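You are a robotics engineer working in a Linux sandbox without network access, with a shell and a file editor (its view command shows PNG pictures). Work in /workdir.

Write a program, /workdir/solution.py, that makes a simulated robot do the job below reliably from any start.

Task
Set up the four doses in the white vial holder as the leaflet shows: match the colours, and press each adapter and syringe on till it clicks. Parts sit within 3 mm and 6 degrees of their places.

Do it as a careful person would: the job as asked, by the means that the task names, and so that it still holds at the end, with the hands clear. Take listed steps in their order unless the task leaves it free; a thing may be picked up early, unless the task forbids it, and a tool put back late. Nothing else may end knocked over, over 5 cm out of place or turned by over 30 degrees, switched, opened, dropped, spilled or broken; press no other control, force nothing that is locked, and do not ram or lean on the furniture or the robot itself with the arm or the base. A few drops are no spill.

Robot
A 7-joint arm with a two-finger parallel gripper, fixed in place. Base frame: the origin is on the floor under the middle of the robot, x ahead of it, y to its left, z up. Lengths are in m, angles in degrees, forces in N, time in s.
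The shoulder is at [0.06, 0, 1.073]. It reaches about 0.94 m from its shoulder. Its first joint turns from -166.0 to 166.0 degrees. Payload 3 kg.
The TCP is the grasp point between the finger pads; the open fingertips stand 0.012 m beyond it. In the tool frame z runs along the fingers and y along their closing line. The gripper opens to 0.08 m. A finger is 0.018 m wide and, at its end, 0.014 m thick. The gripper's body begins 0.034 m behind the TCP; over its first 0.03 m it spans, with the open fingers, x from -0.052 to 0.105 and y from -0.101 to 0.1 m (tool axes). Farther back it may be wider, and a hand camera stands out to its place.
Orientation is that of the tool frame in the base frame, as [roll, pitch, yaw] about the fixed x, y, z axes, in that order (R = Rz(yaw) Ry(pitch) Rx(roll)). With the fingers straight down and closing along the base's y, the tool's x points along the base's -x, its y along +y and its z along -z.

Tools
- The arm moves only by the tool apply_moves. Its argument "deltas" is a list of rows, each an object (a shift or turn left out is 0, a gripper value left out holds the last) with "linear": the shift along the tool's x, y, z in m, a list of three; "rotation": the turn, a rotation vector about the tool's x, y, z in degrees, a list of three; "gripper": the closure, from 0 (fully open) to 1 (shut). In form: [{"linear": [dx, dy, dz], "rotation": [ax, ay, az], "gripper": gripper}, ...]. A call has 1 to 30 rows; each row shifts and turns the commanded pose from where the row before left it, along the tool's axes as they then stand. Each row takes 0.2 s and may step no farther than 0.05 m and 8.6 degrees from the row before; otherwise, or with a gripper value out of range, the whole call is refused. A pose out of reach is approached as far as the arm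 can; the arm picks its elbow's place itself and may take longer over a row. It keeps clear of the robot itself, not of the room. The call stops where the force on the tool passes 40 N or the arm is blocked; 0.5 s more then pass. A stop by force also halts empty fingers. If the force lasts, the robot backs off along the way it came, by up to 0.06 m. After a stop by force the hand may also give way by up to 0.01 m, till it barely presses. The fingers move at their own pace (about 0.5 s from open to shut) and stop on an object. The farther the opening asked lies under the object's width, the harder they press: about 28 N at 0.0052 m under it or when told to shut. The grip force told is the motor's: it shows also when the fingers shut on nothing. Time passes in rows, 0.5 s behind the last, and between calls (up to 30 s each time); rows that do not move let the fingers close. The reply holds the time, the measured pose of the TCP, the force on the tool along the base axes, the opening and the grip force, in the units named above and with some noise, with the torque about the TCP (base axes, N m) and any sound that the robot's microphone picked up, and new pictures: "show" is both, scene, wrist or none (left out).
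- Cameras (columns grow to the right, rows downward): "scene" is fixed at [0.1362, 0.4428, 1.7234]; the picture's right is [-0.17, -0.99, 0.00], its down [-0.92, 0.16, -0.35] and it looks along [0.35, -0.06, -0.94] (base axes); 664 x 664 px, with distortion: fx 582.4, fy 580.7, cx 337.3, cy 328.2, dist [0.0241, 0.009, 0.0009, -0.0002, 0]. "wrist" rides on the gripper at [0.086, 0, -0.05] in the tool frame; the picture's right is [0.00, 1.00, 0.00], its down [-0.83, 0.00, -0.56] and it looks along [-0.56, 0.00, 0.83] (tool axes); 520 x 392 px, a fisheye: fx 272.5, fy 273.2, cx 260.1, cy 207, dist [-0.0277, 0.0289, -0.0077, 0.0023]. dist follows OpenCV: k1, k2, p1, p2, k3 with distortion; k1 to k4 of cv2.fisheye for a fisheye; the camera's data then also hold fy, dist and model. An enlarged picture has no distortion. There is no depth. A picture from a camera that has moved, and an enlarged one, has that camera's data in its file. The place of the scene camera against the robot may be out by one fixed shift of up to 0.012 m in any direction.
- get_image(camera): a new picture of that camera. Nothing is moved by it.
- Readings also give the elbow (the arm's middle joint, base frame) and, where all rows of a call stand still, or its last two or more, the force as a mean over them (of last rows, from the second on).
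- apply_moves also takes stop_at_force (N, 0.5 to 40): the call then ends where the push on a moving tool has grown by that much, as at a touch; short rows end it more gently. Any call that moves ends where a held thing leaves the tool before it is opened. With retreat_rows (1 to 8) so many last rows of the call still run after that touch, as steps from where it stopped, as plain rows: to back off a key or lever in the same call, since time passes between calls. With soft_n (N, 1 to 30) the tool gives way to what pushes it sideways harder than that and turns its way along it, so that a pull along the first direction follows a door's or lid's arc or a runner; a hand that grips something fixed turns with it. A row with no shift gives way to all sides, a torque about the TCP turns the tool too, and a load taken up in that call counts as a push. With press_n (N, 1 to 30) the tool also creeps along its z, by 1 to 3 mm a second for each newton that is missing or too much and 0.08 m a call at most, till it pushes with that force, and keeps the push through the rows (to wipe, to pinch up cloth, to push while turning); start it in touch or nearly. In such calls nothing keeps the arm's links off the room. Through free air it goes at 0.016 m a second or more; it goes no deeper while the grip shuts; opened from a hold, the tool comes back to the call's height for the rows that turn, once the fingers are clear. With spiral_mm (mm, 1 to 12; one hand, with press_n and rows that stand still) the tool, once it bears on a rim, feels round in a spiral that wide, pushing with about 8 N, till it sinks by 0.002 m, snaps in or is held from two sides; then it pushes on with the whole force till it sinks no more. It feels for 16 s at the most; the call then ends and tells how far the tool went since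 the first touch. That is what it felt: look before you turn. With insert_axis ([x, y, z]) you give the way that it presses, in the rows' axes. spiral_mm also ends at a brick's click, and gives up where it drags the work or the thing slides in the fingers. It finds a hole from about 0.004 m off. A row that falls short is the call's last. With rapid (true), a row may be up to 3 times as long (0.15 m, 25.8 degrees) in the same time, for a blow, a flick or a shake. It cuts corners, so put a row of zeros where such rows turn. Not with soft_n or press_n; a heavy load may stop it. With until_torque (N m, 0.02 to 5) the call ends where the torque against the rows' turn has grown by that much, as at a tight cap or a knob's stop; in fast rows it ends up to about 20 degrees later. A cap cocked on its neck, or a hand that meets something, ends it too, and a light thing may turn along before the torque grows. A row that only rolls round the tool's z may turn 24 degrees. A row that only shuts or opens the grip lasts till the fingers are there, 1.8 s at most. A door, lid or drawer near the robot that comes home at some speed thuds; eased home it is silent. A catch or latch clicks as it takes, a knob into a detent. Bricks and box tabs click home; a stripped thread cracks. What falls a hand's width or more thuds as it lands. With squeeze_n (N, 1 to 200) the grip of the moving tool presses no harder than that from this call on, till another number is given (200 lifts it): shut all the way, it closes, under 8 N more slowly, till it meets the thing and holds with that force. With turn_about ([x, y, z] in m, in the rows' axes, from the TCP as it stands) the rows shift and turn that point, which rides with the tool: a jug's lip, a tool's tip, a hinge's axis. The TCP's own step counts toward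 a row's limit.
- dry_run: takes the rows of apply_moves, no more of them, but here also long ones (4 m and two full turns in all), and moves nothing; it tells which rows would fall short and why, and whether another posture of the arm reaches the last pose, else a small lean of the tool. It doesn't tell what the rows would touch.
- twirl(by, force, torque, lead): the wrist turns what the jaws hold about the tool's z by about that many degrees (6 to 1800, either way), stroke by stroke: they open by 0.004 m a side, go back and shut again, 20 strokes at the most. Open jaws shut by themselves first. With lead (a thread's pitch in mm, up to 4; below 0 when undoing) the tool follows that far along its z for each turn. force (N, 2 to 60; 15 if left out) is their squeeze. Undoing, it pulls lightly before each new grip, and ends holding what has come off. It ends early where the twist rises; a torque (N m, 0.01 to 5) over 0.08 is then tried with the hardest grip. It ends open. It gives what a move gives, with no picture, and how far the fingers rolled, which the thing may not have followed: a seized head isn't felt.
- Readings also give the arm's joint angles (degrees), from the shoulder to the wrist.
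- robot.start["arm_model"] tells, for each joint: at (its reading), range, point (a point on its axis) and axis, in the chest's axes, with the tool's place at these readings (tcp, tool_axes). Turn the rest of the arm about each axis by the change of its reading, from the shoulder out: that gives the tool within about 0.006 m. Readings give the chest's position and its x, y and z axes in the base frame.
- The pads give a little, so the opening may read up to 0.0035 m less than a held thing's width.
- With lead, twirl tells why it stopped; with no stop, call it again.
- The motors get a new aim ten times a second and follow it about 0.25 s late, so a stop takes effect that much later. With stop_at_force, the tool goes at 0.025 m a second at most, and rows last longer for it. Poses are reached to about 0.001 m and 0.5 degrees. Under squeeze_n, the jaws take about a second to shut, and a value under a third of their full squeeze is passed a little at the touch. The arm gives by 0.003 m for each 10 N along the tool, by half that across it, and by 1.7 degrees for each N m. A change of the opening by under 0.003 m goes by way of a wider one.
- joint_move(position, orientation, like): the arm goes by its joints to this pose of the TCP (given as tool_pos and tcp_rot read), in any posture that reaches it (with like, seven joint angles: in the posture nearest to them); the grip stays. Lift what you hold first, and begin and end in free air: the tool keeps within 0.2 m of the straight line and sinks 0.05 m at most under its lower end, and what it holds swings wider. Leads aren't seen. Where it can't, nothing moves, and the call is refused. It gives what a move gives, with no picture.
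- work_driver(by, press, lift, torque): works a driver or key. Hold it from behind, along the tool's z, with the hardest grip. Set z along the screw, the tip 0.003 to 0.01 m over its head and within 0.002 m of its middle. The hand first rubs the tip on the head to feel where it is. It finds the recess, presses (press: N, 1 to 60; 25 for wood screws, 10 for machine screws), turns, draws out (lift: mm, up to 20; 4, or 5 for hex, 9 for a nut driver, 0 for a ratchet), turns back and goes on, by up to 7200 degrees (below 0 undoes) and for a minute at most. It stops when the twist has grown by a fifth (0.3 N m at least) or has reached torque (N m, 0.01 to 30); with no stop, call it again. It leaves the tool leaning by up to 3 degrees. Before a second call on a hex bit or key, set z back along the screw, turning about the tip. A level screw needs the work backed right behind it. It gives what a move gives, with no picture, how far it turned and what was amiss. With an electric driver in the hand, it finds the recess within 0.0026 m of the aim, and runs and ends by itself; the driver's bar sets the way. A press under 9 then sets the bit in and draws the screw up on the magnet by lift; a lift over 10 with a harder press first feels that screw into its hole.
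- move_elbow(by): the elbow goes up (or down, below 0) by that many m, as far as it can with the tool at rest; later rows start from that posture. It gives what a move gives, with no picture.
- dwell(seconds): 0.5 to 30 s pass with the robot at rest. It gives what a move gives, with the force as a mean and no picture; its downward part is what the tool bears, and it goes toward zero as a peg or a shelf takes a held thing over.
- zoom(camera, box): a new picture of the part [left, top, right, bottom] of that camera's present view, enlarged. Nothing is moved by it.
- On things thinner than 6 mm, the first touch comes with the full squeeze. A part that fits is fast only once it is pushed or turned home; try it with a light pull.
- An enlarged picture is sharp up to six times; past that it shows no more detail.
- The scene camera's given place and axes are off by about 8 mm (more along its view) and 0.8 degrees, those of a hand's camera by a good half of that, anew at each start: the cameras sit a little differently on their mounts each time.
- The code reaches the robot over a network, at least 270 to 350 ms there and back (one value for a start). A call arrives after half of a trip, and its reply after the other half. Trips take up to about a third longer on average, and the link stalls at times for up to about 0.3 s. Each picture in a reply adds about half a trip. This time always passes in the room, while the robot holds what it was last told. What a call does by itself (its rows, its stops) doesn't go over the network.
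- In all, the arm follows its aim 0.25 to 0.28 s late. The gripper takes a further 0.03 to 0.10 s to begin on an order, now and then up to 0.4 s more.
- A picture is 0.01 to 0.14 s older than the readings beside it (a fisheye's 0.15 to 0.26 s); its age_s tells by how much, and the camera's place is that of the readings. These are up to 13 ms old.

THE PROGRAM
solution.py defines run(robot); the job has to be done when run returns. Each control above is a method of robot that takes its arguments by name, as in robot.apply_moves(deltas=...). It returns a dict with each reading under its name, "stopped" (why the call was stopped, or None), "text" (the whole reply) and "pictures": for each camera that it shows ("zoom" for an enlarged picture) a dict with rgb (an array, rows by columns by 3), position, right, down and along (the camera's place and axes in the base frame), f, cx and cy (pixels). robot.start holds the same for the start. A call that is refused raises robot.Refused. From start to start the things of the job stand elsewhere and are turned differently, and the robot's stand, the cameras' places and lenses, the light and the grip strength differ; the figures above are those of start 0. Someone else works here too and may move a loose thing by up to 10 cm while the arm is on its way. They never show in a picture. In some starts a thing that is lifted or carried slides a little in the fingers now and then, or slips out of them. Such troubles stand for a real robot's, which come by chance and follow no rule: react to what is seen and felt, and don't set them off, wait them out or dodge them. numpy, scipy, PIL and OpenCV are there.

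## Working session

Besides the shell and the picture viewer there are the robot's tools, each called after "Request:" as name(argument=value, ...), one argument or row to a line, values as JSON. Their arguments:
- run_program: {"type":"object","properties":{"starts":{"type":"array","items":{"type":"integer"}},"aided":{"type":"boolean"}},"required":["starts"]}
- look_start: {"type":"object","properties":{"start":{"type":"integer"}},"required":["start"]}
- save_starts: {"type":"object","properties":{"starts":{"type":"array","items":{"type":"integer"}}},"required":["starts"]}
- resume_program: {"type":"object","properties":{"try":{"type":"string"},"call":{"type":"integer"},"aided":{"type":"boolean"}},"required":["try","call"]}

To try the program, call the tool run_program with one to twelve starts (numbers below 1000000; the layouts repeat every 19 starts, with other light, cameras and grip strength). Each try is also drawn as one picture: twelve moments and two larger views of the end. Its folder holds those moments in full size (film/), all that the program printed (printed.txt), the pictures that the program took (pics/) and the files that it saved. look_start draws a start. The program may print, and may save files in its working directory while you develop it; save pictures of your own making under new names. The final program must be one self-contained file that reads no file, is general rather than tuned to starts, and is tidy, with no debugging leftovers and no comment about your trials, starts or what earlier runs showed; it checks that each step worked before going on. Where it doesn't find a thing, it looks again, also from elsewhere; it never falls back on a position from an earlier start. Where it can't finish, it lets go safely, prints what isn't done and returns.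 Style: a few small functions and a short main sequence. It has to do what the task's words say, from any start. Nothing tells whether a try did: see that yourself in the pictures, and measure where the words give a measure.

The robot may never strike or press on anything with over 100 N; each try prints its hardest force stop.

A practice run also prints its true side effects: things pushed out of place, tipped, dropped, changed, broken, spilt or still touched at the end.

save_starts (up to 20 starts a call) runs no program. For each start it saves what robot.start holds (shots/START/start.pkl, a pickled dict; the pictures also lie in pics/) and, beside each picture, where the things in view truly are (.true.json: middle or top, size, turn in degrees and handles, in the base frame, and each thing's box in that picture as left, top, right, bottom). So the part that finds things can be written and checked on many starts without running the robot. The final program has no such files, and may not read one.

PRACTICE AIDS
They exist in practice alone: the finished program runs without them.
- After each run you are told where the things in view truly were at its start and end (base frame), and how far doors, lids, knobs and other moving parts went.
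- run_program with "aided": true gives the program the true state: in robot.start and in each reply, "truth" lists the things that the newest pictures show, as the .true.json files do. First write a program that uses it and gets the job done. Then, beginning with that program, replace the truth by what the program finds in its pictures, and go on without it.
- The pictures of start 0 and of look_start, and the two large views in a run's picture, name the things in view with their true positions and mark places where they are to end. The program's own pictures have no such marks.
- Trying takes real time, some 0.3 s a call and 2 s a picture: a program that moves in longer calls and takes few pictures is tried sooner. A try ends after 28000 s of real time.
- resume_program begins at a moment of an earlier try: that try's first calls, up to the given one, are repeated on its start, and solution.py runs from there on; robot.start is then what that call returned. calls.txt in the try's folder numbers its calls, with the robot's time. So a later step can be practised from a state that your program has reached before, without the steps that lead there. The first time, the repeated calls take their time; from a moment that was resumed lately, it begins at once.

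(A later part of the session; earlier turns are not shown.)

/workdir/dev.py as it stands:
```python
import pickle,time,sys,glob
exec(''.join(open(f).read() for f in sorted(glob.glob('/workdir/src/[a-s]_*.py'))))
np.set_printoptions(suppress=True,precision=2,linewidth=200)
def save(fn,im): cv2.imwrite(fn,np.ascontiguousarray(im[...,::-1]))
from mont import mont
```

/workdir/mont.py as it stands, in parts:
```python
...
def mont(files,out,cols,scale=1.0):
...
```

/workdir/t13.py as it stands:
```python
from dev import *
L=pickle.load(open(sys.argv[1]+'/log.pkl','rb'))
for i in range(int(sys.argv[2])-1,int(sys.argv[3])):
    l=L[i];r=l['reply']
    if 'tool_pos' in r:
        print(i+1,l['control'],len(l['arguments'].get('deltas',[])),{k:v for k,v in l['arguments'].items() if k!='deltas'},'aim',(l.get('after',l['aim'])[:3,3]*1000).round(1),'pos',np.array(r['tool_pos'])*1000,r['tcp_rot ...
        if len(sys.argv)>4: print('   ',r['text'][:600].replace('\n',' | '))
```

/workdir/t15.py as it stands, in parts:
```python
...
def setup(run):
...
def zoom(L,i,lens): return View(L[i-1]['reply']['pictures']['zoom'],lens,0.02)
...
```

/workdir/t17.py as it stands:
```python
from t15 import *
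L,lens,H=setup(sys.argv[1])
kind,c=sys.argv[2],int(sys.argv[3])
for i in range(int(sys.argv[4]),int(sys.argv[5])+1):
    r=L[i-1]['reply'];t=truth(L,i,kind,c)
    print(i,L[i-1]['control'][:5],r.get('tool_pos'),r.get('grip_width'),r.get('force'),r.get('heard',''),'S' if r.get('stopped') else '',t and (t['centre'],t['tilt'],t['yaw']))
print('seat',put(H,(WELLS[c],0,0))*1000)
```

Request:
run_program(
  starts=[0,1,4,5,6,7,8,9],
  aided=true,
)

```text
start 0: the program ran to its end; ended at 527 s after 282 calls; force stops 0; side effects: none; picture: runs/017_start0/film.png
truly, at the start (base frame, m): neck plate middle [0.534, 0.578, 0.746], turned -44.0 degrees; blue band vial middle [0.343, 0.455, 0.775], turned -144.0 degrees; red band vial middle [0.198, 0.53, 0.775], turned -67.0 degrees; green band vial middle [0.389, 0.726, 0.775], turned -62.0 degrees; yellow band vial middle [0.278, 0.63, 0.775], turned -23.0 degrees; blue vial adapter middle [0.355, 0.345, 0.757], turned -53.0 degrees; blue band syringe middle [0.682, 0.402, 0.811], turned -51.0 degrees; red vial adapter middle [0.306, 0.529, 0.757], turned 39.0 degrees; red band syringe middle [0.597, 0.332, 0.811], turned -51.0 degrees; green vial adapter middle [0.43, 0.264, 0.757], turned 114.0 degrees; green band syringe middle [0.64, 0.367, 0.811], turned -51.0 degrees; yellow vial adapter middle [0.502, 0.145, 0.757], turned 25.0 degrees; yellow band syringe middle [0.551, 0.297, 0.811], turned -51.0 degrees
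truly, at the end (base frame, m): neck plate middle [0.457, 0.472, 0.799], turned -45.0 degrees; blue band vial middle [0.391, 0.537, 0.781], turned -144.0 degrees; red band vial middle [0.435, 0.494, 0.781], turned -67.0 degrees; green band vial middle [0.478, 0.45, 0.781], turned -61.0 degrees; yellow band vial middle [0.523, 0.405, 0.781], turned -152.0 degrees; blue vial adapter middle [0.391, 0.537, 0.824], turned -43.0 degrees; blue band syringe middle [0.392, 0.537, 0.897], turned 134.0 degrees; red vial adapter middle [0.435, 0.494, 0.824], turned 38.0 degrees; red band syringe middle [0.436, 0.494, 0.897], turned -46.0 degrees; green vial adapter middle [0.479, 0.45, 0.824], turned 116.0 degrees; green band syringe middle [0.48, 0.45, 0.897], turned -45.0 degrees; yellow vial adapter middle [0.523, 0.405, 0.824], turned -3.0 degrees; yellow band syringe middle [0.524, 0.405, 0.897], turned -46.0 degrees; syringe stand middle [0.618, 0.35, 0.76], turned -51.0 degrees
truly, parts that move: left spill locker door turns from 0 (shut) to 105 (open) degrees: 0 at the start, 0 to 0 on the way, 0 at the end; brown ward carton right bottom flap turns from 90 (shut) to 0 (open) degrees: -0 at the start, -0 to -0 on the way, -0 at the end; brown ward carton right wall turns from 90 (shut) to 0 (open) degrees: 2 at the start, 2 to 2 on the way, 2 at the end; brown ward carton right top flap turns from 90 (shut) to 0 (open) degrees: -0 at the start, -0 to -0 on the way, -0 at the end

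start 1: the program ran to its end; ended at 568 s after 300 calls; force stops 0; side effects: none; picture: runs/017_start1/film.png
truly, at the start (base frame, m): neck plate middle [0.441, 0.655, 0.746], turned -41.0 degrees; blue band vial middle [0.117, 0.679, 0.775], turned 132.0 degrees; red band vial middle [0.328, 0.469, 0.775], turned -81.0 degrees; green band vial middle [0.263, 0.776, 0.775], turned 166.0 degrees; yellow band vial middle [0.191, 0.716, 0.775], turned -128.0 degrees; blue vial adapter middle [0.338, 0.359, 0.757], turned -32.0 degrees; blue band syringe middle [0.553, 0.492, 0.811], turned -47.0 degrees; red vial adapter middle [0.265, 0.566, 0.757], turned 99.0 degrees; red band syringe middle [0.473, 0.415, 0.811], turned -47.0 degrees; green vial adapter middle [0.23, 0.614, 0.757], turned -27.0 degrees; green band syringe middle [0.514, 0.453, 0.811], turned -47.0 degrees; yellow vial adapter middle [0.18, 0.507, 0.757], turned 91.0 degrees; yellow band syringe middle [0.431, 0.376, 0.811], turned -47.0 degrees
truly, at the end (base frame, m): neck plate middle [0.352, 0.577, 0.799], turned -45.0 degrees; blue band vial middle [0.285, 0.644, 0.781], turned 132.0 degrees; red band vial middle [0.329, 0.6, 0.781], turned -81.0 degrees; green band vial middle [0.373, 0.556, 0.781], turned 167.0 degrees; yellow band vial middle [0.416, 0.512, 0.781], turned 88.0 degrees; blue vial adapter middle [0.285, 0.644, 0.824], turned -63.0 degrees; blue band syringe middle [0.286, 0.644, 0.897], turned 134.0 degrees; red vial adapter middle [0.329, 0.6, 0.824], turned 102.0 degrees; red band syringe middle [0.33, 0.6, 0.897], turned -46.0 degrees; green vial adapter middle [0.373, 0.556, 0.824], turned -25.0 degrees; green band syringe middle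 [0.373, 0.556, 0.897], turned -47.0 degrees; yellow vial adapter middle [0.416, 0.512, 0.824], turned 52.0 degrees; yellow band syringe middle [0.417, 0.512, 0.897], turned -46.0 degrees; syringe stand middle [0.492, 0.434, 0.76], turned -47.0 degrees
truly, parts that move: left spill locker door turns from 0 (shut) to 105 (open) degrees: 0 at the start, 0 to 0 on the way, 0 at the end; brown ward carton right wall turns from 90 (shut) to 0 (open) degrees: 2 at the start, 2 to 2 on the way, 2 at the end; brown ward carton right bottom flap turns from 90 (shut) to 0 (open) degrees: -0 at the start, -0 to -0 on the way, -0 at the end
adapter 1 it is no longer where it was seen

start 4: the program ran to its end; ended at 505 s after 282 calls; force stops 0; side effects: none; picture: runs/017_start4/film.png
truly, at the start (base frame, m): neck plate middle [0.789, 0.186, 0.746], turned -96.0 degrees; blue band vial middle [0.473, 0.34, 0.775], turned -6.0 degrees; red band vial middle [0.581, 0.318, 0.775], turned 9.0 degrees; green band vial middle [0.692, 0.316, 0.775], turned 168.0 degrees; yellow band vial middle [0.484, 0.209, 0.775], turned 53.0 degrees; blue vial adapter middle [0.565, 0.024, 0.757], turned -107.0 degrees; blue band syringe middle [0.752, -0.088, 0.811], turned -84.0 degrees; red vial adapter middle [0.557, 0.203, 0.757], turned 95.0 degrees; red band syringe middle [0.642, -0.101, 0.811], turned -84.0 degrees; green vial adapter middle [0.56, 0.108, 0.757], turned 28.0 degrees; green band syringe middle [0.697, -0.095, 0.811], turned -84.0 degrees; yellow vial adapter middle [0.479, 0.084, 0.757], turned -20.0 degrees; yellow band syringe middle [0.584, -0.106, 0.811], turned -84.0 degrees
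truly, at the end (base frame, m): neck plate middle [0.658, 0.11, 0.799], turned -90.0 degrees; blue band vial middle [0.657, 0.203, 0.781], turned -6.0 degrees; red band vial middle [0.657, 0.142, 0.781], turned 10.0 degrees; green band vial middle [0.657, 0.08, 0.781], turned 169.0 degrees; yellow band vial middle [0.657, 0.017, 0.781], turned -86.0 degrees; blue vial adapter middle [0.657, 0.203, 0.824], turned -107.0 degrees; blue band syringe middle [0.658, 0.203, 0.897], turned 89.0 degrees; red vial adapter middle [0.657, 0.141, 0.824], turned 92.0 degrees; red band syringe middle [0.657, 0.141, 0.897], turned -90.0 degrees; green vial adapter middle [0.657, 0.08, 0.824], turned 28.0 degrees; green band syringe middle [0.658, 0.079, 0.897], turned -91.0 degrees; yellow vial adapter middle [0.657, 0.017, 0.824], turned -56.0 degrees; yellow band syringe middle [0.657, 0.017, 0.897], turned -91.0 degrees; syringe stand middle [0.669, -0.097, 0.76], turned -84.0 degrees
truly, parts that move: left spill locker door turns from 0 (shut) to 105 (open) degrees: 0 at the start, 0 to 0 on the way, 0 at the end; brown ward carton right bottom flap turns from 90 (shut) to 0 (open) degrees: -0 at the start, -0 to -0 on the way, -0 at the end; brown ward carton right wall turns from 90 (shut) to 0 (open) degrees: 2 at the start, 2 to 2 on the way, 2 at the end; brown ward carton right top flap turns from 90 (shut) to 0 (open) degrees: -0 at the start, -0 to -0 on the way, -0 at the end

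start 5: the program ran to its end; ended at 392 s after 185 calls; force stops 0; side effects: none; picture: runs/017_start5/film.png
truly, at the start (base frame, m): neck plate middle [0.444, 0.51, 0.746], turned -47.0 degrees; blue band vial middle [0.137, 0.413, 0.775], turned 12.0 degrees; red band vial middle [0.162, 0.54, 0.775], turned -117.0 degrees; green band vial middle [0.284, 0.621, 0.775], turned -128.0 degrees; yellow band vial middle [0.271, 0.36, 0.775], turned -141.0 degrees; blue vial adapter middle [0.202, 0.292, 0.757], turned -136.0 degrees; blue band syringe middle [0.492, 0.271, 0.811], turned -44.0 degrees; red vial adapter middle [0.202, 0.488, 0.757], turned -58.0 degrees; red band syringe middle [0.415, 0.192, 0.811], turned -44.0 degrees; green vial adapter middle [0.196, 0.352, 0.757], turned -149.0 degrees; green band syringe middle [0.455, 0.232, 0.811], turned -44.0 degrees; yellow vial adapter middle [0.328, 0.324, 0.757], turned 16.0 degrees; yellow band syringe middle [0.375, 0.151, 0.811], turned -44.0 degrees; red tape gun middle [0.062, 0.696, 0.769], turned 55.0 degrees
truly, at the end (base frame, m): neck plate middle [0.339, 0.445, 0.811], turned -45.0 degrees; blue band vial middle [0.286, 0.502, 0.78], turned 11.0 degrees; red band vial middle [0.33, 0.459, 0.78], turned -117.0 degrees; green band vial middle [0.373, 0.415, 0.78], turned -129.0 degrees; yellow band vial middle [0.418, 0.371, 0.781], turned 79.0 degrees; blue vial adapter middle [0.202, 0.292, 0.757], turned -136.0 degrees; blue band syringe middle [0.492, 0.271, 0.811], turned -44.0 degrees; red vial adapter middle [0.202, 0.488, 0.757], turned -58.0 degrees; red band syringe middle [0.415, 0.192, 0.811], turned -44.0 degrees; green vial adapter middle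 [0.196, 0.352, 0.757], turned -149.0 degrees; green band syringe middle [0.455, 0.232, 0.811], turned -44.0 degrees; yellow vial adapter middle [0.328, 0.324, 0.757], turned 16.0 degrees; yellow band syringe middle [0.375, 0.151, 0.811], turned -44.0 degrees; syringe stand middle [0.433, 0.211, 0.76], turned -44.0 degrees; dose leaflet middle [0.484, 0.707, 0.873], turned -41.0 degrees
truly, parts that move: left spill locker door turns from 0 (shut) to 105 (open) degrees: 0 at the start, 0 to 0 on the way, 0 at the end; brown ward carton right wall turns from 90 (shut) to 0 (open) degrees: 2 at the start, 2 to 2 on the way, 2 at the end
plate None the hand met something on its way down
plate None the arm was stopped on its way
plate None it was not found
Not done: gave up

start 6: the program ran to its end; ended at 523 s after 282 calls; force stops 0; side effects: none; picture: runs/017_start6/film.png
truly, at the start (base frame, m): neck plate middle [0.526, 0.537, 0.746], turned -43.0 degrees; blue band vial middle [0.253, 0.382, 0.775], turned -90.0 degrees; red band vial middle [0.31, 0.741, 0.775], turned 144.0 degrees; green band vial middle [0.214, 0.608, 0.775], turned -141.0 degrees; yellow band vial middle [0.357, 0.284, 0.775], turned -97.0 degrees; blue vial adapter middle [0.221, 0.53, 0.757], turned -73.0 degrees; blue band syringe middle [0.566, 0.381, 0.811], turned -44.0 degrees; red vial adapter middle [0.312, 0.431, 0.757], turned -29.0 degrees; red band syringe middle [0.49, 0.301, 0.811], turned -44.0 degrees; green vial adapter middle [0.143, 0.529, 0.757], turned -87.0 degrees; green band syringe middle [0.529, 0.341, 0.811], turned -44.0 degrees; yellow vial adapter middle [0.183, 0.455, 0.757], turned 109.0 degrees; yellow band syringe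 middle [0.45, 0.26, 0.811], turned -44.0 degrees; red tape gun middle [0.097, 0.732, 0.769], turned 55.0 degrees
truly, at the end (base frame, m): neck plate middle [0.387, 0.472, 0.799], turned -45.0 degrees; blue band vial middle [0.32, 0.538, 0.781], turned -89.0 degrees; red band vial middle [0.365, 0.494, 0.781], turned 145.0 degrees; green band vial middle [0.408, 0.45, 0.781], turned -140.0 degrees; yellow band vial middle [0.452, 0.406, 0.781], turned -126.0 degrees; blue vial adapter middle [0.32, 0.538, 0.824], turned -73.0 degrees; blue band syringe middle [0.321, 0.538, 0.897], turned 134.0 degrees; red vial adapter middle [0.365, 0.494, 0.824], turned -28.0 degrees; red band syringe middle [0.365, 0.494, 0.897], turned -46.0 degrees; green vial adapter middle [0.408, 0.45, 0.824], turned -86.0 degrees; green band syringe middle [0.409, 0.45, 0.897], turned -46.0 degrees; yellow vial adapter middle [0.452, 0.406, 0.824], turned 62.0 degrees; yellow band syringe middle [0.452, 0.406, 0.897], turned -46.0 degrees; syringe stand middle [0.508, 0.321, 0.76], turned -44.0 degrees
truly, parts that move: left spill locker door turns from 0 (shut) to 105 (open) degrees: 0 at the start, 0 to 0 on the way, 0 at the end; brown ward carton back top flap turns from 90 (shut) to 0 (open) degrees: 0 at the start, 0 to 0 on the way, 0 at the end; brown ward carton right wall turns from 90 (shut) to 0 (open) degrees: 2 at the start, 2 to 2 on the way, 2 at the end; brown ward carton right bottom flap turns from 90 (shut) to 0 (open) degrees: -0 at the start, -0 to -0 on the way, -0 at the end

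start 7: the program ran to its end; ended at 642 s after 323 calls; force stops 0; side effects: none; picture: runs/017_start7/film.png
truly, at the start (base frame, m): neck plate middle [0.468, 0.496, 0.746], turned -40.0 degrees; blue band vial middle [0.29, 0.593, 0.775], turned -103.0 degrees; red band vial middle [0.204, 0.441, 0.775], turned 0.0 degrees; green band vial middle [0.353, 0.648, 0.775], turned 135.0 degrees; yellow band vial middle [0.169, 0.525, 0.775], turned -78.0 degrees; blue vial adapter middle [0.218, 0.571, 0.757], turned 80.0 degrees; blue band syringe middle [0.601, 0.298, 0.811], turned -48.0 degrees; red vial adapter middle [0.334, 0.287, 0.757], turned 66.0 degrees; red band syringe middle [0.519, 0.224, 0.811], turned -48.0 degrees; green vial adapter middle [0.281, 0.32, 0.757], turned 84.0 degrees; green band syringe middle [0.561, 0.261, 0.811], turned -48.0 degrees; yellow vial adapter middle [0.408, 0.245, 0.757], turned -86.0 degrees; yellow band syringe middle [0.476, 0.186, 0.811], turned -48.0 degrees; syringe stand middle [0.538, 0.242, 0.76], turned -48.0 degrees
truly, at the end (base frame, m): neck plate middle [0.386, 0.401, 0.799], turned -45.0 degrees; blue band vial middle [0.321, 0.467, 0.781], turned -103.0 degrees; red band vial middle [0.364, 0.423, 0.781], turned -12.0 degrees; green band vial middle [0.408, 0.379, 0.781], turned 135.0 degrees; yellow band vial middle [0.453, 0.336, 0.781], turned -89.0 degrees; blue vial adapter middle [0.321, 0.467, 0.824], turned 80.0 degrees; blue band syringe middle [0.601, 0.298, 0.811], turned -48.0 degrees; red vial adapter middle [0.365, 0.423, 0.824], turned 68.0 degrees; red band syringe middle [0.519, 0.224, 0.811], turned -48.0 degrees; green vial adapter middle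 [0.409, 0.379, 0.824], turned 84.0 degrees; green band syringe middle [0.561, 0.261, 0.811], turned -48.0 degrees; yellow vial adapter middle [0.453, 0.337, 0.831], turned -87.0 degrees; yellow band syringe middle [0.476, 0.186, 0.811], turned -48.0 degrees; syringe stand middle [0.538, 0.242, 0.76], turned -48.0 degrees
truly, parts that move: left spill locker door turns from 0 (shut) to 105 (open) degrees: 0 at the start, 0 to 0 on the way, 0 at the end; brown ward carton right wall turns from 90 (shut) to 0 (open) degrees: 2 at the start, 2 to 2 on the way, 2 at the end; brown ward carton right top flap turns from 90 (shut) to 0 (open) degrees: -0 at the start, -0 to -0 on the way, -0 at the end; brown ward carton right bottom flap turns from 90 (shut) to 0 (open) degrees: -0 at the start, -0 to -0 on the way, -0 at the end
vial 1 it is no longer where it was seen
plate None the hand met something on its way down
plate None the hand met something on its way down
adapter 3 something is in the way
adapter 3 it was not found
adapter 3 it was not found
Not done: gave up

start 8: the program ran to its end; ended at 358 s after 169 calls; force stops 0; side effects: none; picture: runs/017_start8/film.png
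truly, at the start (base frame, m): neck plate middle [0.583, 0.14, 0.746], turned -70.0 degrees; blue band vial middle [0.295, 0.272, 0.775], turned -154.0 degrees; red band vial middle [0.44, 0.319, 0.775], turned -13.0 degrees; green band vial middle [0.387, 0.184, 0.775], turned -40.0 degrees; yellow band vial middle [0.303, 0.138, 0.775], turned -29.0 degrees; blue vial adapter middle [0.361, 0.033, 0.757], turned 13.0 degrees; blue band syringe middle [0.583, -0.166, 0.811], turned -94.0 degrees; red vial adapter middle [0.306, -0.113, 0.757], turned 84.0 degrees; red band syringe middle [0.473, -0.159, 0.811], turned -94.0 degrees; green vial adapter middle [0.361, -0.033, 0.757], turned -39.0 degrees; green band syringe middle [0.529, -0.163, 0.811], turned -94.0 degrees; yellow vial adapter middle [0.278, 0.019, 0.757], turned 24.0 degrees; yellow band syringe middle [0.416, -0.154, 0.811], turned -94.0 degrees; red tape gun middle [0.436, 0.449, 0.769], turned 10.0 degrees; dose leaflet middle [0.775, 0.121, 0.873], turned -92.0 degrees
truly, at the end (base frame, m): neck plate middle [0.588, 0.129, 0.746], turned -73.0 degrees; blue band vial middle [0.456, 0.153, 0.781], turned -154.0 degrees; red band vial middle [0.457, 0.092, 0.781], turned -13.0 degrees; green band vial middle [0.457, 0.03, 0.781], turned -40.0 degrees; yellow band vial middle [0.457, -0.032, 0.781], turned -10.0 degrees; blue vial adapter middle [0.361, 0.033, 0.757], turned 13.0 degrees; blue band syringe middle [0.583, -0.166, 0.811], turned -94.0 degrees; red vial adapter middle [0.306, -0.113, 0.757], turned 84.0 degrees; red band syringe middle [0.473, -0.159, 0.811], turned -94.0 degrees; green vial adapter middle [0.361, -0.033, 0.757], turned -39.0 degrees; green band syringe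 middle [0.529, -0.163, 0.811], turned -94.0 degrees; yellow vial adapter middle [0.278, 0.019, 0.757], turned 24.0 degrees; yellow band syringe middle [0.416, -0.154, 0.811], turned -94.0 degrees; syringe stand middle [0.5, -0.16, 0.76], turned -94.0 degrees; dose leaflet middle [0.775, 0.121, 0.873], turned -92.0 degrees; red tape gun middle [0.436, 0.449, 0.769], turned 10.0 degrees
truly, parts that move: left spill locker door turns from 0 (shut) to 105 (open) degrees: 0 at the start, 0 to 0 on the way, 0 at the end; brown ward carton right bottom flap turns from 90 (shut) to 0 (open) degrees: -0 at the start, -0 to -0 on the way, -0 at the end; brown ward carton right wall turns from 90 (shut) to 0 (open) degrees: 2 at the start, 2 to 2 on the way, 2 at the end
plate None the hand met something on its way down
plate None the hand met something on its way down
plate None the hand met something on its way down
Not done: gave up

start 9: the program ran to its end; ended at 585 s after 315 calls; force stops 0; side effects: none; picture: runs/017_start9/film.png
truly, at the start (base frame, m): neck plate middle [0.462, 0.482, 0.746], turned -41.0 degrees; blue band vial middle [0.146, 0.517, 0.775], turned 109.0 degrees; red band vial middle [0.141, 0.414, 0.775], turned 81.0 degrees; green band vial middle [0.242, 0.534, 0.775], turned -43.0 degrees; yellow band vial middle [0.225, 0.342, 0.775], turned 54.0 degrees; blue vial adapter middle [0.201, 0.468, 0.757], turned 155.0 degrees; blue band syringe middle [0.591, 0.331, 0.811], turned -41.0 degrees; red vial adapter middle [0.344, 0.335, 0.757], turned 152.0 degrees; red band syringe middle [0.519, 0.247, 0.811], turned -41.0 degrees; green vial adapter middle [0.365, 0.281, 0.757], turned 64.0 degrees;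 green band syringe middle [0.556, 0.289, 0.811], turned -41.0 degrees; yellow vial adapter middle [0.395, 0.234, 0.757], turned 39.0 degrees; yellow band syringe middle [0.481, 0.204, 0.811], turned -41.0 degrees; syringe stand middle [0.536, 0.267, 0.76], turned -41.0 degrees; dose leaflet middle [0.615, 0.631, 0.873], turned -51.0 degrees; red tape gun middle [0.097, 0.661, 0.769], turned 55.0 degrees
truly, at the end (base frame, m): neck plate middle [0.387, 0.401, 0.799], turned -45.0 degrees; blue band vial middle [0.32, 0.467, 0.781], turned 108.0 degrees; red band vial middle [0.364, 0.423, 0.781], turned 80.0 degrees; green band vial middle [0.408, 0.379, 0.781], turned -43.0 degrees; yellow band vial middle [0.452, 0.336, 0.781], turned -87.0 degrees; blue vial adapter middle [0.321, 0.467, 0.824], turned 154.0 degrees; blue band syringe middle [0.321, 0.466, 0.897], turned 135.0 degrees; red vial adapter middle [0.365, 0.423, 0.824], turned 151.0 degrees; red band syringe middle [0.365, 0.423, 0.897], turned -44.0 degrees; green vial adapter middle [0.408, 0.379, 0.824], turned 63.0 degrees; green band syringe middle [0.409, 0.378, 0.897], turned -44.0 degrees; yellow vial adapter middle [0.452, 0.336, 0.824], turned 38.0 degrees; yellow band syringe middle [0.453, 0.335, 0.897], turned -45.0 degrees; syringe stand middle [0.536, 0.267, 0.76], turned -41.0 degrees
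truly, parts that move: left spill locker door turns from 0 (shut) to 105 (open) degrees: 0 at the start, 0 to 0 on the way, 0 at the end; brown ward carton right wall turns from 90 (shut) to 0 (open) degrees: 2 at the start, 2 to 2 on the way, 2 at the end; brown ward carton right bottom flap turns from 90 (shut) to 0 (open) degrees: -0 at the start, -0 to -0 on the way, -0 at the end
plate None it is not in the fingers
```

```bash
cd /workdir; python rep.py runs/017_start*
```

```text
017_start0 OK worst [np.float64(1.4), 1] calls 282 t 526.1
017_start1 OK worst [np.float64(1.0), 1] calls 300 t 567.7
   [114] red vial adapter moved [ 43. -52.   0.] tilt 0 (last seen 113)
   [89]   held 0.0194 0.9600 [ 0.5 -0.7 -3.6] tilt -0.2
   [154] TROUBLE adapter 1 it is no longer where it was seen
017_start4 OK worst [np.float64(0.9), 1] calls 282 t 504.4
017_start5 BAD ['neck plate 20mm 0deg', 'blue vial adapter 236mm 0deg', 'red vial adapter 147mm 0deg'] worst [np.float64(321.3), 1] calls 185 t 391.3
   [103] TROUBLE plate None the hand met something on its way down
   [149] STOP stopped in row 5: the held thing left the tool; the commanded pose is now the measured one
   [149] TROUBLE plate None the arm was stopped on its way
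   [165] TROUBLE plate None it was not found
017_start6 OK worst [np.float64(0.8), 1] calls 282 t 522.7
   [35]   held 0.0191 0.9900 [-0.3  0.1 -5.5] tilt 0.2
017_start7 BAD ['yellow vial adapter 7mm 3deg', 'blue band syringe 339mm 0deg', 'red band syringe 267mm 1deg'] worst [np.float64(338.6), 3] calls 323 t 641.0
   [43] red band vial moved [17. 57.  0.] tilt 0 (last seen 42)
   [44] TROUBLE vial 1 it is no longer where it was seen
   [121] TROUBLE plate None the hand met something on its way down
   [144] TROUBLE plate None the hand met something on its way down
   [267]   held 0.0134 1.0000 [ 0.1 -0.5 14.6] tilt 15.2
   [271] TROUBLE adapter 3 something is in the way
   [287] TROUBLE adapter 3 it was not found
   [303] TROUBLE adapter 3 it was not found
017_start8 BAD ['neck plate 157mm 0deg', 'blue vial adapter 168mm 0deg', 'red vial adapter 263mm 0deg'] worst [np.float64(354.5), 1] calls 169 t 356.9
   [152] neck plate moved [-2.  0. -7.] tilt 0 (last seen 151)
   [103] TROUBLE plate None the hand met something on its way down
   [126] TROUBLE plate None the hand met something on its way down
   [149] TROUBLE plate None the hand met something on its way down
017_start9 OK worst [np.float64(1.5), 1] calls 315 t 583.8
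   [101] neck plate moved [54. 18.  0.] tilt 0 (last seen 100)
   [105] TROUBLE plate None it is not in the fingers
   extra presses 1
```

```bash
cd /workdir; for s in 5 7 8 9; do echo == $s; sed -n '/^\[9.\] plate\|^\[1..\] plate 1\|^\[1..\] plate 0.[7-9]/,/pick adapter 0/p' runs/017_start$s/notes.txt | grep -v "vial \[\|adapter \[\|syringe \[" | cut -c1-140 | head -30; done; python t13.py runs/017_start8 100 104 | cut -c1-260;  python t13.py runs/017_start8 124 127 | cut -c1-260; python t13.py runs/017_start7 119 122 | cut -c1-260; python t13.py runs/017_start5 101 104 | cut -c1-260
```

```text
== 5
[98] plate 0.9620 [444.2 510.  740. ] -47.1406 [ 1.1 -0.5  0. ]
[98]   across -0.0057
[98]   along 0.0147 -92 -0.9848
[103] TROUBLE plate None the hand met something on its way down
[119] plate 0.5421
[121] plate 0.9620 [444.  510.5 740. ] -47.5087 [1. 0. 0.]
[121]   across -0.0056
[121]   along 0.0147 -93 -0.9848
[128]   again 0.7333 0.7333
[128]   held 0.0427 0.7300 [-0.3 -0.9 -0.2] tilt -0.2
[129]   carry -90 -0.0058
[131]   again 0.6267 0.6400
[131]   held 0.0426 0.6400 [-0.1 -0.1 -0.1] tilt 0.3
[134]   over [ 0.3 -0.2]
[136]   again 0.6400 0.6800
[136]   held 0.0426 0.6800 [ 0.  -0.1  0.1] tilt -0.4
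[140] plate 0.7989 [331.3 457.8 804.5] -45.1774 [ 1.4 -0.4 -0. ]
[140]   across -0.0075
[147]   held 0.0507 0.8700 [ 0.5 -0.2  0. ] tilt -0.1
[148]   carry 0 -0.0001
[149] STOP stopped in row 5: the held thing left the tool; the commanded pose is now the measured one
[149] TROUBLE plate None the arm was stopped on its way
[165] plate 0.1659
[165] TROUBLE plate None it was not found
[181] plate 0.1682
== 7
[116] plate 0.9511 [467.4 496.  740. ] -40.0964 [0.3 1.3 0. ]
[116]   across -0.0003
[116]   along 0.0197 -85 -0.9848
[121] TROUBLE plate None the hand met something on its way down
[137] plate 0.5390
[139] plate 0.9457 [468.4 496.2 740. ] -39.5734 [-1.  -0.6  0. ]
[139]   across 0.0007
[139]   along 0.0128 -84 -0.9962
[144] TROUBLE plate None the hand met something on its way down
[160] plate 0.5349
[162] plate 0.9457 [470.5 497.2 740. ] -39.9266 [1.2 0.4 0. ]
[162]   across 0.0028
[162]   along 0.0151 -85 -0.9962
[169]   again 0.6848 0.6848
[169]   held 0.0426 0.6800 [-0.2 -0.6 -0.7] tilt -0.3
[170]   carry -90 -0.0050
[172]   again 0.6196 0.6087
[172]   held 0.0423 0.6200 [-0.1 -0.3  0.2] tilt 0.2
[175]   over [-0.3  0. ]
[177]   again 0.6196 0.6196
[177]   held 0.0425 0.6200 [-0. -0.  0.] tilt -0.0
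[181] plate 0.8478 [365.7 424.5 804.5] -45.3569 [1.2 1.  0. ]
[181]   across -0.0075
[188]   held 0.0509 0.9200 [-0.5 -0.3 -0.1] tilt -0.1
[189]   carry 0 -0.0002
[191]   held 0.0509 0.8500 [ 0.1 -0.  -0. ] tilt 0.0
[194]   over [-0.5 -0.5]
[196]   held 0.0509 0.8300 [-0.1 -0.   0. ] tilt 0.0
[196]   pressed [-1.7  1.1 11.7] 0.2000 [] [-0.1, -0.3, 1.1]
[198]   held 0.0509 0.7800 [-0.2 -0.  -0.1] tilt -0.0
== 8
[98] plate 1.0000 [582.1 140.2 740. ] -70.3417 [-0.3  1.4  0. ]
[98]   across 0.0056
[98]   along 0.0210 -70 -0.9848
[103] TROUBLE plate None the hand met something on its way down
[119] plate 0.5196
[121] plate 0.9946 [580.2 143.8 740. ] -70.9079 [ 0.8 -1.   0. ]
[121]   across 0.0040
[121]   along 0.0210 -71 -0.9848
[126] TROUBLE plate None the hand met something on its way down
[142] plate 0.5337
[144] plate 0.9837 [580.  149.3 740. ] -71.4596 [0.6 1.5 0. ]
[144]   across 0.0024
[144]   along 0.0202 -71 -0.9848
[149] TROUBLE plate None the hand met something on its way down
[165] plate 0.5217
== 9
[98] plate 0.9783 [461.8 481.4 740. ] -40.5901 [-1.1  0.4  0. ]
[98]   across -0.0049
[98]   along 0.0255 94 -1.0000
[105] TROUBLE plate None it is not in the fingers
[122] plate 0.5449
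[124] plate 0.9783 [516.2 499.1 740. ] -40.3301 [ 0.3 -1.1  0. ]
[124]   across -0.0128
[124]   along 0.0240 -85 -1.0000
[131]   again 0.7297 0.7297
[131]   held 0.0430 0.7300 [-0.1  0.   0.2] tilt -0.3
[132]   carry -90 -0.0058
[134]   again 0.7432 0.7432
[134]   held 0.0428 0.7400 [-0.1 -0.1  0.1] tilt 0.0
[137]   over [-0.4 -1. ]
[139]   held 0.0429 0.7600 [0. 0. 0.] tilt -0.1
[143] plate 0.8641 [364.6 421.5 804.5] -44.8009 [-0.1 -0.8 -0. ]
[143]   across -0.0075
[150]   held 0.0508 0.8900 [-0.5  0.1  0.2] tilt 0.1
[151]   carry -180 -0.0002
[153]   held 0.0508 0.8100 [ 0.1  0.  -0.2] tilt 0.2
[156]   over [-0.  -0.3]
[158]   again 0.7037 0.7037
[158]   held 0.0508 0.7000 [-0.2  0.1 -0.1] tilt 0.3
[158]   pressed [ 0.2  1.2 -0.1] 0.6000 [] [0.0, 0.0, 1.0]
[160] pick adapter 0 -160 0 0.0229
100 apply_moves 3 {} aim [582.1 140.2 792. ] pos [584.5 140.4 793.8] [-179.7, -9.9, -160.3] [21.3, 30.2, -6.0, 120.2, 3.1, 39.7, -6.5] [0.3, -0.7, 0.5] 0.0479 None
101 apply_moves 4 {'stop_at_force': 5} aim [582.1 140.2 781.4] pos [580.7 140.4 780.2] [179.8, -10.0, -160.7] [20.9, 31.6, -5.5, 120.5, 4.0, 38.1, -6.7] [-0.4, 0.5, 0.8] 0.0479 None
102 apply_moves 3 {'stop_at_force': 5} aim [582.1 140.2 769. ] pos [581.9 140.5 768.1] [179.8, -9.9, -160.2] [20.6, 33.3, -5.2, 119.8, 3.9, 36.9, -7.2] [1.1, -0.4, 1.0] 0.0479 None
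103 apply_moves 5 {'stop_at_force': 4} aim [582.6 139.5 763.8] pos [582.6 139.5 763.8] [-179.9, -10.0, -160.2] [20.6, 34.0, -5.3, 119.6, 3.8, 36.6, -7.0] [-0.4, 0.0, 0.1] 0.0479 stopped in row 4: the force on the tool changed by as much as was asked; the comma
104 apply_moves 1 {} aim [582.1 140.2 763.8] pos [582.8 139.9 766.2] [-179.9, -9.7, -160.2] [20.7, 33.6, -5.3, 119.8, 3.8, 36.5, -7.0] [-0.5, -0.5, 5.9] 0.0659 None
124 apply_moves 3 {'stop_at_force': 5} aim [580.2 143.8 778.5] pos [579.3 142.6 781.5] [-179.9, -9.8, -160.7] [22.7, 31.4, -6.9, 120.8, 5.0, 37.9, -7.0] [0.3, 0.2, 1.0] 0.0478 None
125 apply_moves 4 {'stop_at_force': 5} aim [580.2 143.8 769. ] pos [580.3 143.  768.4] [-179.9, -10.3, -161.2] [22.5, 33.4, -6.7, 119.7, 5.3, 37.5, -6.7] [0.0, 0.0, -0.2] 0.0478 None
126 apply_moves 5 {'stop_at_force': 4} aim [578.7 143.6 763.9] pos [578.7 143.6 763.9] [-179.9, -10.4, -161.2] [22.5, 33.9, -6.6, 119.8, 5.3, 37.0, -6.6] [-1.4, -0.5, 2.4] 0.0478 stopped in row 3: the force on the tool changed by as much as was asked; the comm
127 apply_moves 1 {} aim [580.2 143.8 763.9] pos [580.4 144.2 765.3] [-179.8, -10.2, -161.2] [22.6, 33.8, -6.7, 119.6, 5.2, 37.0, -6.5] [0.0, 0.7, 3.1] 0.0602 None
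119 apply_moves 4 {'stop_at_force': 5} aim [467.4 496.  781.5] pos [468.8 497.3 780. ] [-179.6, -10.2, -130.0] [30.5, 48.3, 23.4, 93.7, -22.6, 53.4, 13.7] [-0.1, -1.1, -0.7] 0.048 None
120 apply_moves 3 {'stop_at_force': 5} aim [467.4 496.  769. ] pos [468.  495.6 769.8] [180.0, -9.6, -130.4] [30.3, 48.9, 23.1, 94.5, -22.8, 51.4, 14.1] [0.6, -0.3, 0.1] 0.048 None
121 apply_moves 6 {'stop_at_force': 4} aim [468.6 496.7 763.6] pos [468.6 496.7 763.6] [-180.0, -10.1, -129.9] [30.6, 50.0, 22.9, 93.4, -22.9, 51.8, 13.6] [0.0, 0.8, 2.1] 0.048 stopped in row 4: the force on the tool changed by as much as was asked; the comman
122 apply_moves 1 {} aim [467.4 496.  763.6] pos [469.  496.5 766.4] [180.0, -9.9, -129.9] [30.5, 49.7, 23.0, 93.6, -22.9, 51.8, 13.6] [0.3, 0.8, 3.6] 0.0657 None
101 apply_moves 3 {'stop_at_force': 5} aim [444.2 510.  779.7] pos [443.7 510.6 780.1] [179.9, -9.8, -137.1] [43.4, 44.6, 10.5, 96.4, -7.6, 49.4, 14.0] [-0.1, -0.4, 0.6] 0.0481 None
102 apply_moves 3 {'stop_at_force': 5} aim [444.2 510.  769. ] pos [444.  510.8 768.7] [-180.0, -10.3, -137.1] [43.6, 46.2, 10.3, 95.4, -7.8, 49.4, 14.1] [-0.2, 0.5, -0.8] 0.0481 None
103 apply_moves 5 {'stop_at_force': 4} aim [443.1 509.9 764. ] pos [443.1 509.9 764. ] [180.0, -10.0, -137.1] [43.6, 46.5, 10.2, 95.8, -7.9, 48.4, 14.2] [0.0, 0.5, -0.3] 0.0481 stopped in row 4: the force on the tool changed by as much as was asked; the comman
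104 apply_moves 1 {} aim [444.2 510.  764. ] pos [443.5 510.2 766.2] [180.0, -9.9, -137.1] [43.6, 46.3, 10.2, 95.9, -7.9, 48.4, 14.2] [-0.4, -0.5, 5.6] 0.0657 None
```

```bash
cd /workdir; python - <<'E'
import pickle,numpy as np
d=pickle.load(open('tmp/layouts.pkl','rb'));print(type(d));k=list(d)[0] if isinstance(d,dict) else 0;print(d[k])
E
ls shots/0 shots/0/pics; python -c "
import pickle;print(pickle.load(open('/workdir/tmp/HH.pkl','rb')).__class__)"
```

```text
<class 'dict'>
(array([[ 0.70710678,  0.70710678,  0.        ,  0.455     ],
       [-0.70710678,  0.70710678,  0.        ,  0.455     ],
       [ 0.        ,  0.        ,  1.        ,  0.74      ],
       [ 0.        ,  0.        ,  0.        ,  1.        ]]), {'neck plate': {'name': 'neck plate', 'centre': [0.534, 0.578, 0.746], 'size': [0.282, 0.051, 0.013], 'yaw': -44.0, 'tilt': 0, 'foot_top_z': [0.74, 0.753], 'box': [170, 259, 293, 399]}, 'blue band vial': {'name': 'blue band vial', 'centre': [0.343, 0.455, 0.775], 'size': [0.042, 0.042, 0.069], 'yaw': -144.0, 'tilt': 0, 'foot_top_z': [0.74, 0.809], 'box': [304, 402, 331, 434]}, 'red band vial': {'name': 'red band vial', 'centre': [0.198, 0.53, 0.775], 'size': [0.042, 0.042, 0.069], 'yaw': -67.0, 'tilt': 0, 'foot_top_z': [0.74, 0.809], 'box': [268, 503, 298, 534]}, 'green band vial': {'name': 'green band vial', 'centre': [0.389, 0.726, 0.775], 'size': [0.042, 0.042, 0.069], 'yaw': -62.0, 'tilt': 0, 'foot_top_z': [0.74, 0.809], 'box': [131, 402, 166, 433]}, 'yellow band vial': {'name': 'yellow band vial', 'centre': [0.278, 0.63, 0.775], 'size': [0.042, 0.042, 0.069], 'yaw': -23.0, 'tilt': 0, 'foot_top_z': [0.74, 0.809], 'box': [197, 461, 230, 492]}, 'blue vial adapter': {'name': 'blue vial adapter', 'centre': [0.355, 0.345, 0.757], 'size': [0.029, 0.029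, 0.034], 'yaw': -53.0, 'tilt': 0, 'foot_top_z': [0.74, 0.774], 'box': [374, 393, 391, 413]}, 'blue band syringe': {'name': 'blue band syringe', 'centre': [0.682, 0.402, 0.811], 'size': [0.028, 0.018, 0.13], 'yaw': -51.0, 'tilt': 0, 'foot_top_z': [0.746, 0.875], 'box': [310, 196, 325, 234]}, 'red vial adapter': {'name': 'red vial adapter', 'centre': [0.306, 0.529, 0.757], 'size': [0.029, 0.029, 0.034], 'yaw': 39.0, 'tilt': 0, 'foot_top_z': [0.74, 0.774], 'box': [268, 440, 286, 460]}, 'red band syringe': {'name': 'red band syringe', 'centre': [0.597, 0.332, 0.811], 'size': [0.028, 0.018, 0.13], 'yaw': -51.0, 'tilt': 1, 'foot_top_z': [0.746, 0.876], 'box': [358, 233, 374, 271]}, 'green vial adapter': {'name': 'green vial adapter', 'centre': [0.43, 0.264, 0.757], 'size': [0.029, 0.029, 0.034], 'yaw': 114.0, 'tilt': 0, 'foot_top_z': [0.74, 0.774], 'box': [412, 344, 429, 363]}, 'green band syringe': {'name': 'green band syringe', 'centre': [0.64, 0.367, 0.811], 'size': [0.028, 0.018, 0.13], 'yaw': -51.0, 'tilt': 1, 'foot_top_z': [0.746, 0.876], 'box': [333, 214, 349, 253]}, 'yellow vial adapter': {'name': 'yellow vial adapter', 'centre': [0.502, 0.145, 0.757], 'size': [0.029, 0.029, 0.034], 'yaw': 25.0, 'tilt': 0, 'foot_top_z': [0.74, 0.774], 'box': [469, 295, 487, 315]}, 'yellow band syringe': {'name': 'yellow band syringe', 'centre': [0.551, 0.297, 0.811], 'size': [0.028, 0.018, 0.13], 'yaw': -51.0, 'tilt': 0, 'foot_top_z': [0.746, 0.876], 'box': [384, 256, 399, 290]}})
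shots/0:
pics
start.pkl

shots/0/pics:
000_scene.json
000_scene.png
000_scene.true.json
000_wrist.json
000_wrist.png
000_wrist.true.json
<class 'dict'>
```

```bash
cd /workdir; python t13.py runs/017_start5 146 151 | cut -c1-330; python t17.py runs/017_start5 plate 0 145 153; sed -n '/pick adapter 3/,+9p' runs/017_start7/notes.txt | cut -c1-150;  python t13.py runs/017_start7 263 273 | cut -c1-230; python t17.py runs/017_start7 adapter 3 263 274; python - <<'E'
from t22 import *
L,lens,H=setup('runs/017_start7')
ims=[zoom(L,i,lens).data['rgb'][...,::-1].copy() for i in range(262,272) if 'zoom' in L[i-1]['reply'].get('pictures',{})]
L,lens,H=setup('runs/017_start5')
ims+=[L[i-1]['reply']['pictures']['wrist']['rgb'][...,::-1].copy() for i in range(152,166) if 'wrist' in L[i-1]['reply'].get('pictures',{})][:3:2]
mont(ims,'tmp/m.png',3,1)
E
```

```text
146 apply_moves 1 {} aim [331.3 457.8 819.5] pos [330.9 458.6 819.6] [-180.0, 0.0, -45.2] [44.7, 23.5, 13.6, 130.3, -11.9, 27.4, -67.0] [0.0, -0.5, 0.0] 0.0507 None
148 apply_moves 2 {} aim [331.3 457.8 829.5] pos [331.3 457.  829.2] [-180.0, 0.0, -45.2] [44.1, 22.0, 14.2, 130.8, -11.2, 28.3, -67.5] [-0.1, 0.2, -1.6] 0.0507 None
149 apply_moves 5 {} aim [351.7 435.7 841.3] pos [351.7 435.7 841.3] [179.8, 0.1, -44.7] [40.5, 19.5, 14.8, 132.4, -9.8, 29.3, -72.3] [0.6, -0.7, -0.2] 0.0 stopped in row 5: the held thing left the tool; the commanded pose is now the measured one
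150 apply_moves 1 {} aim [351.7 435.7 841.3] pos [351.7 435.6 841.3] [179.8, 0.1, -44.7] [40.5, 19.5, 14.8, 132.4, -9.8, 29.3, -72.3] [-0.6, -0.1, -0.4] 0.0661 None
151 apply_moves 3 {} aim [351.7 435.7 891.3] pos [351.3 435.2 891.3] [179.9, 0.1, -44.7] [38.8, 12.7, 17.1, 132.6, -6.1, 35.5, -74.8] [0.3, 0.2, 0.7] 0.0661 None
145 apply [0.3309, 0.4586, 0.8196] 0.0652 [0.2, 0.2, 0.3]   ([0.331, 0.458, 0.811], 0, -45.0)
146 apply [0.3309, 0.4586, 0.8196] 0.0507 [0.0, -0.5, 0.0]   ([0.331, 0.458, 0.812], 0, -45.0)
147 zoom None None None   ([0.331, 0.458, 0.812], 0, -45.0)
148 apply [0.3313, 0.457, 0.8292] 0.0507 [-0.1, 0.2, -1.6]   ([0.332, 0.457, 0.821], 0, -45.0)
149 apply [0.3517, 0.4357, 0.8413] 0.0 [0.6, -0.7, -0.2]  S ([0.339, 0.445, 0.811], 0, -45.0)
150 apply [0.3517, 0.4356, 0.8413] 0.0661 [-0.6, -0.1, -0.4]   ([0.339, 0.445, 0.811], 0, -45.0)
151 apply [0.3513, 0.4352, 0.8913] 0.0661 [0.3, 0.2, 0.7]   ([0.339, 0.445, 0.811], 0, -45.0)
152 apply [0.2803, 0.3654, 1.0397] 0.08 [-0.3, 0.9, -0.3]   ([0.339, 0.445, 0.811], 0, -45.0)
153 get_i None None None   ([0.339, 0.445, 0.811], 0, -45.0)
seat [286.06 502.03 740.  ]
[259] pick adapter 3 70 30 0.0148
[261]   hover 0.7568 [ 2.2 -0.5  0. ] 0.0000
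[267]   held 0.0134 1.0000 [ 0.1 -0.5 14.6] tilt 15.2
[268]   carry 70 -0.0005
[270]   held 0.0134 0.9900 [-0.2  0.   0.9] tilt 0.5
[271] TROUBLE adapter 3 something is in the way
[287] vial []
[287] adapter [0.15, 0.16, 0.13, 0.12]
[287] syringe [0.85, 0.83, 0.85, 0.88]
[287] TROUBLE adapter 3 it was not found
263 apply_moves 3 {'stop_at_force': 5} aim [408.  245.5 800.4] pos [407.8 246.  800.1] [-179.8, -30.0, 24.7] [-3.9, 20.3, 31.5, 144.2, -141.6, 15.3, -41.6] [0.3, 0.5, -0.3] 0.0299 None
264 apply_moves 3 {'stop_at_force': 5} aim [408.  245.5 789.1] pos [409.3 245.8 789.9] [-179.8, -30.0, 24.7] [-4.0, 22.4, 31.3, 143.6, -142.8, 16.7, -41.2] [-0.6, -0.4, 0.1] 0.0299 None
265 apply_moves 6 {'stop_at_force': 4} aim [408.  245.5 777.1] pos [407.7 244.1 776.6] [179.6, -30.0, 25.0] [-3.7, 24.7, 31.0, 143.4, -143.9, 19.0, -41.0] [0.5, -0.2, 0.0] 0.0299 None
266 apply_moves 1 {} aim [408.  245.5 777.1] pos [407.8 243.9 776.8] [179.6, -30.0, 25.5] [-3.9, 24.7, 31.1, 143.3, -144.4, 18.8, -41.0] [-0.7, 0.4, 0.4] 0.0134 None
268 apply_moves 2 {} aim [408.  245.5 787.1] pos [406.9 244.6 787. ] [179.6, -30.0, 25.5] [-3.8, 22.7, 31.2, 143.9, -143.2, 17.4, -41.4] [0.1, -0.7, 0.6] 0.0134 None
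269 apply_moves 8 {} aim [446.2 333.6 854.7] pos [445.1 333.1 855. ] [179.2, -45.4, 25.7] [2.0, 17.6, 36.4, 139.4, -139.8, 25.7, -36.7] [0.6, 0.2, -0.3] 0.0134 None
271 apply_moves 2 {'stop_at_force': 5} aim [446.  333.6 853.1] pos [446.  333.6 853.1] [179.2, -45.4, 25.7] [2.1, 18.0, 36.3, 139.2, -139.9, 25.9, -36.8] [-0.9, 0.8, 0.1] 0.0134 stopped in row 2: the force on the tool changed by a
272 apply_moves 1 {} aim [446.  333.6 853.1] pos [446.  333.6 853.1] [179.2, -45.4, 25.7] [2.1, 18.0, 36.3, 139.2, -139.9, 25.9, -36.8] [-0.3, -0.5, 0.3] 0.0296 None
273 apply_moves 3 {} aim [446.  333.6 903.1] pos [444.9 333.7 903. ] [179.2, -45.3, 25.7] [1.6, 9.2, 36.3, 140.0, -133.5, 18.2, -40.5] [0.3, 1.1, 0.2] 0.0296 None
263 apply [0.4078, 0.246, 0.8001] 0.0299 [0.3, 0.5, -0.3]   ([0.408, 0.245, 0.757], 0, -86.0)
264 apply [0.4093, 0.2458, 0.7899] 0.0299 [-0.6, -0.4, 0.1]   ([0.408, 0.245, 0.757], 0, -86.0)
265 apply [0.4077, 0.2441, 0.7766] 0.0299 [0.5, -0.2, 0.0]   ([0.408, 0.245, 0.757], 0, -86.0)
266 apply [0.4078, 0.2439, 0.7768] 0.0134 [-0.7, 0.4, 0.4]   ([0.409, 0.244, 0.757], 1, -86.0)
267 zoom None None None   ([0.409, 0.244, 0.757], 1, -86.0)
268 apply [0.4069, 0.2446, 0.787] 0.0134 [0.1, -0.7, 0.6]   ([0.408, 0.245, 0.767], 1, -86.0)
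269 apply [0.4451, 0.3331, 0.855] 0.0134 [0.6, 0.2, -0.3]   ([0.451, 0.335, 0.836], 15, -85.0)
270 zoom None None None   ([0.451, 0.335, 0.836], 15, -85.0)
271 apply [0.446, 0.3336, 0.8531] 0.0134 [-0.9, 0.8, 0.1]  S ([0.452, 0.336, 0.835], 15, -86.0)
272 apply [0.446, 0.3336, 0.8531] 0.0296 [-0.3, -0.5, 0.3]   ([0.453, 0.337, 0.831], 3, -87.0)
273 apply [0.4449, 0.3337, 0.903] 0.0296 [0.3, 1.1, 0.2]   ([0.453, 0.337, 0.831], 3, -87.0)
274 apply [0.3143, 0.3301, 1.0382] 0.0796 [-1.3, -0.2, 0.4]   ([0.453, 0.337, 0.831], 3, -87.0)
seat [451.97 335.65 740.  ]
```

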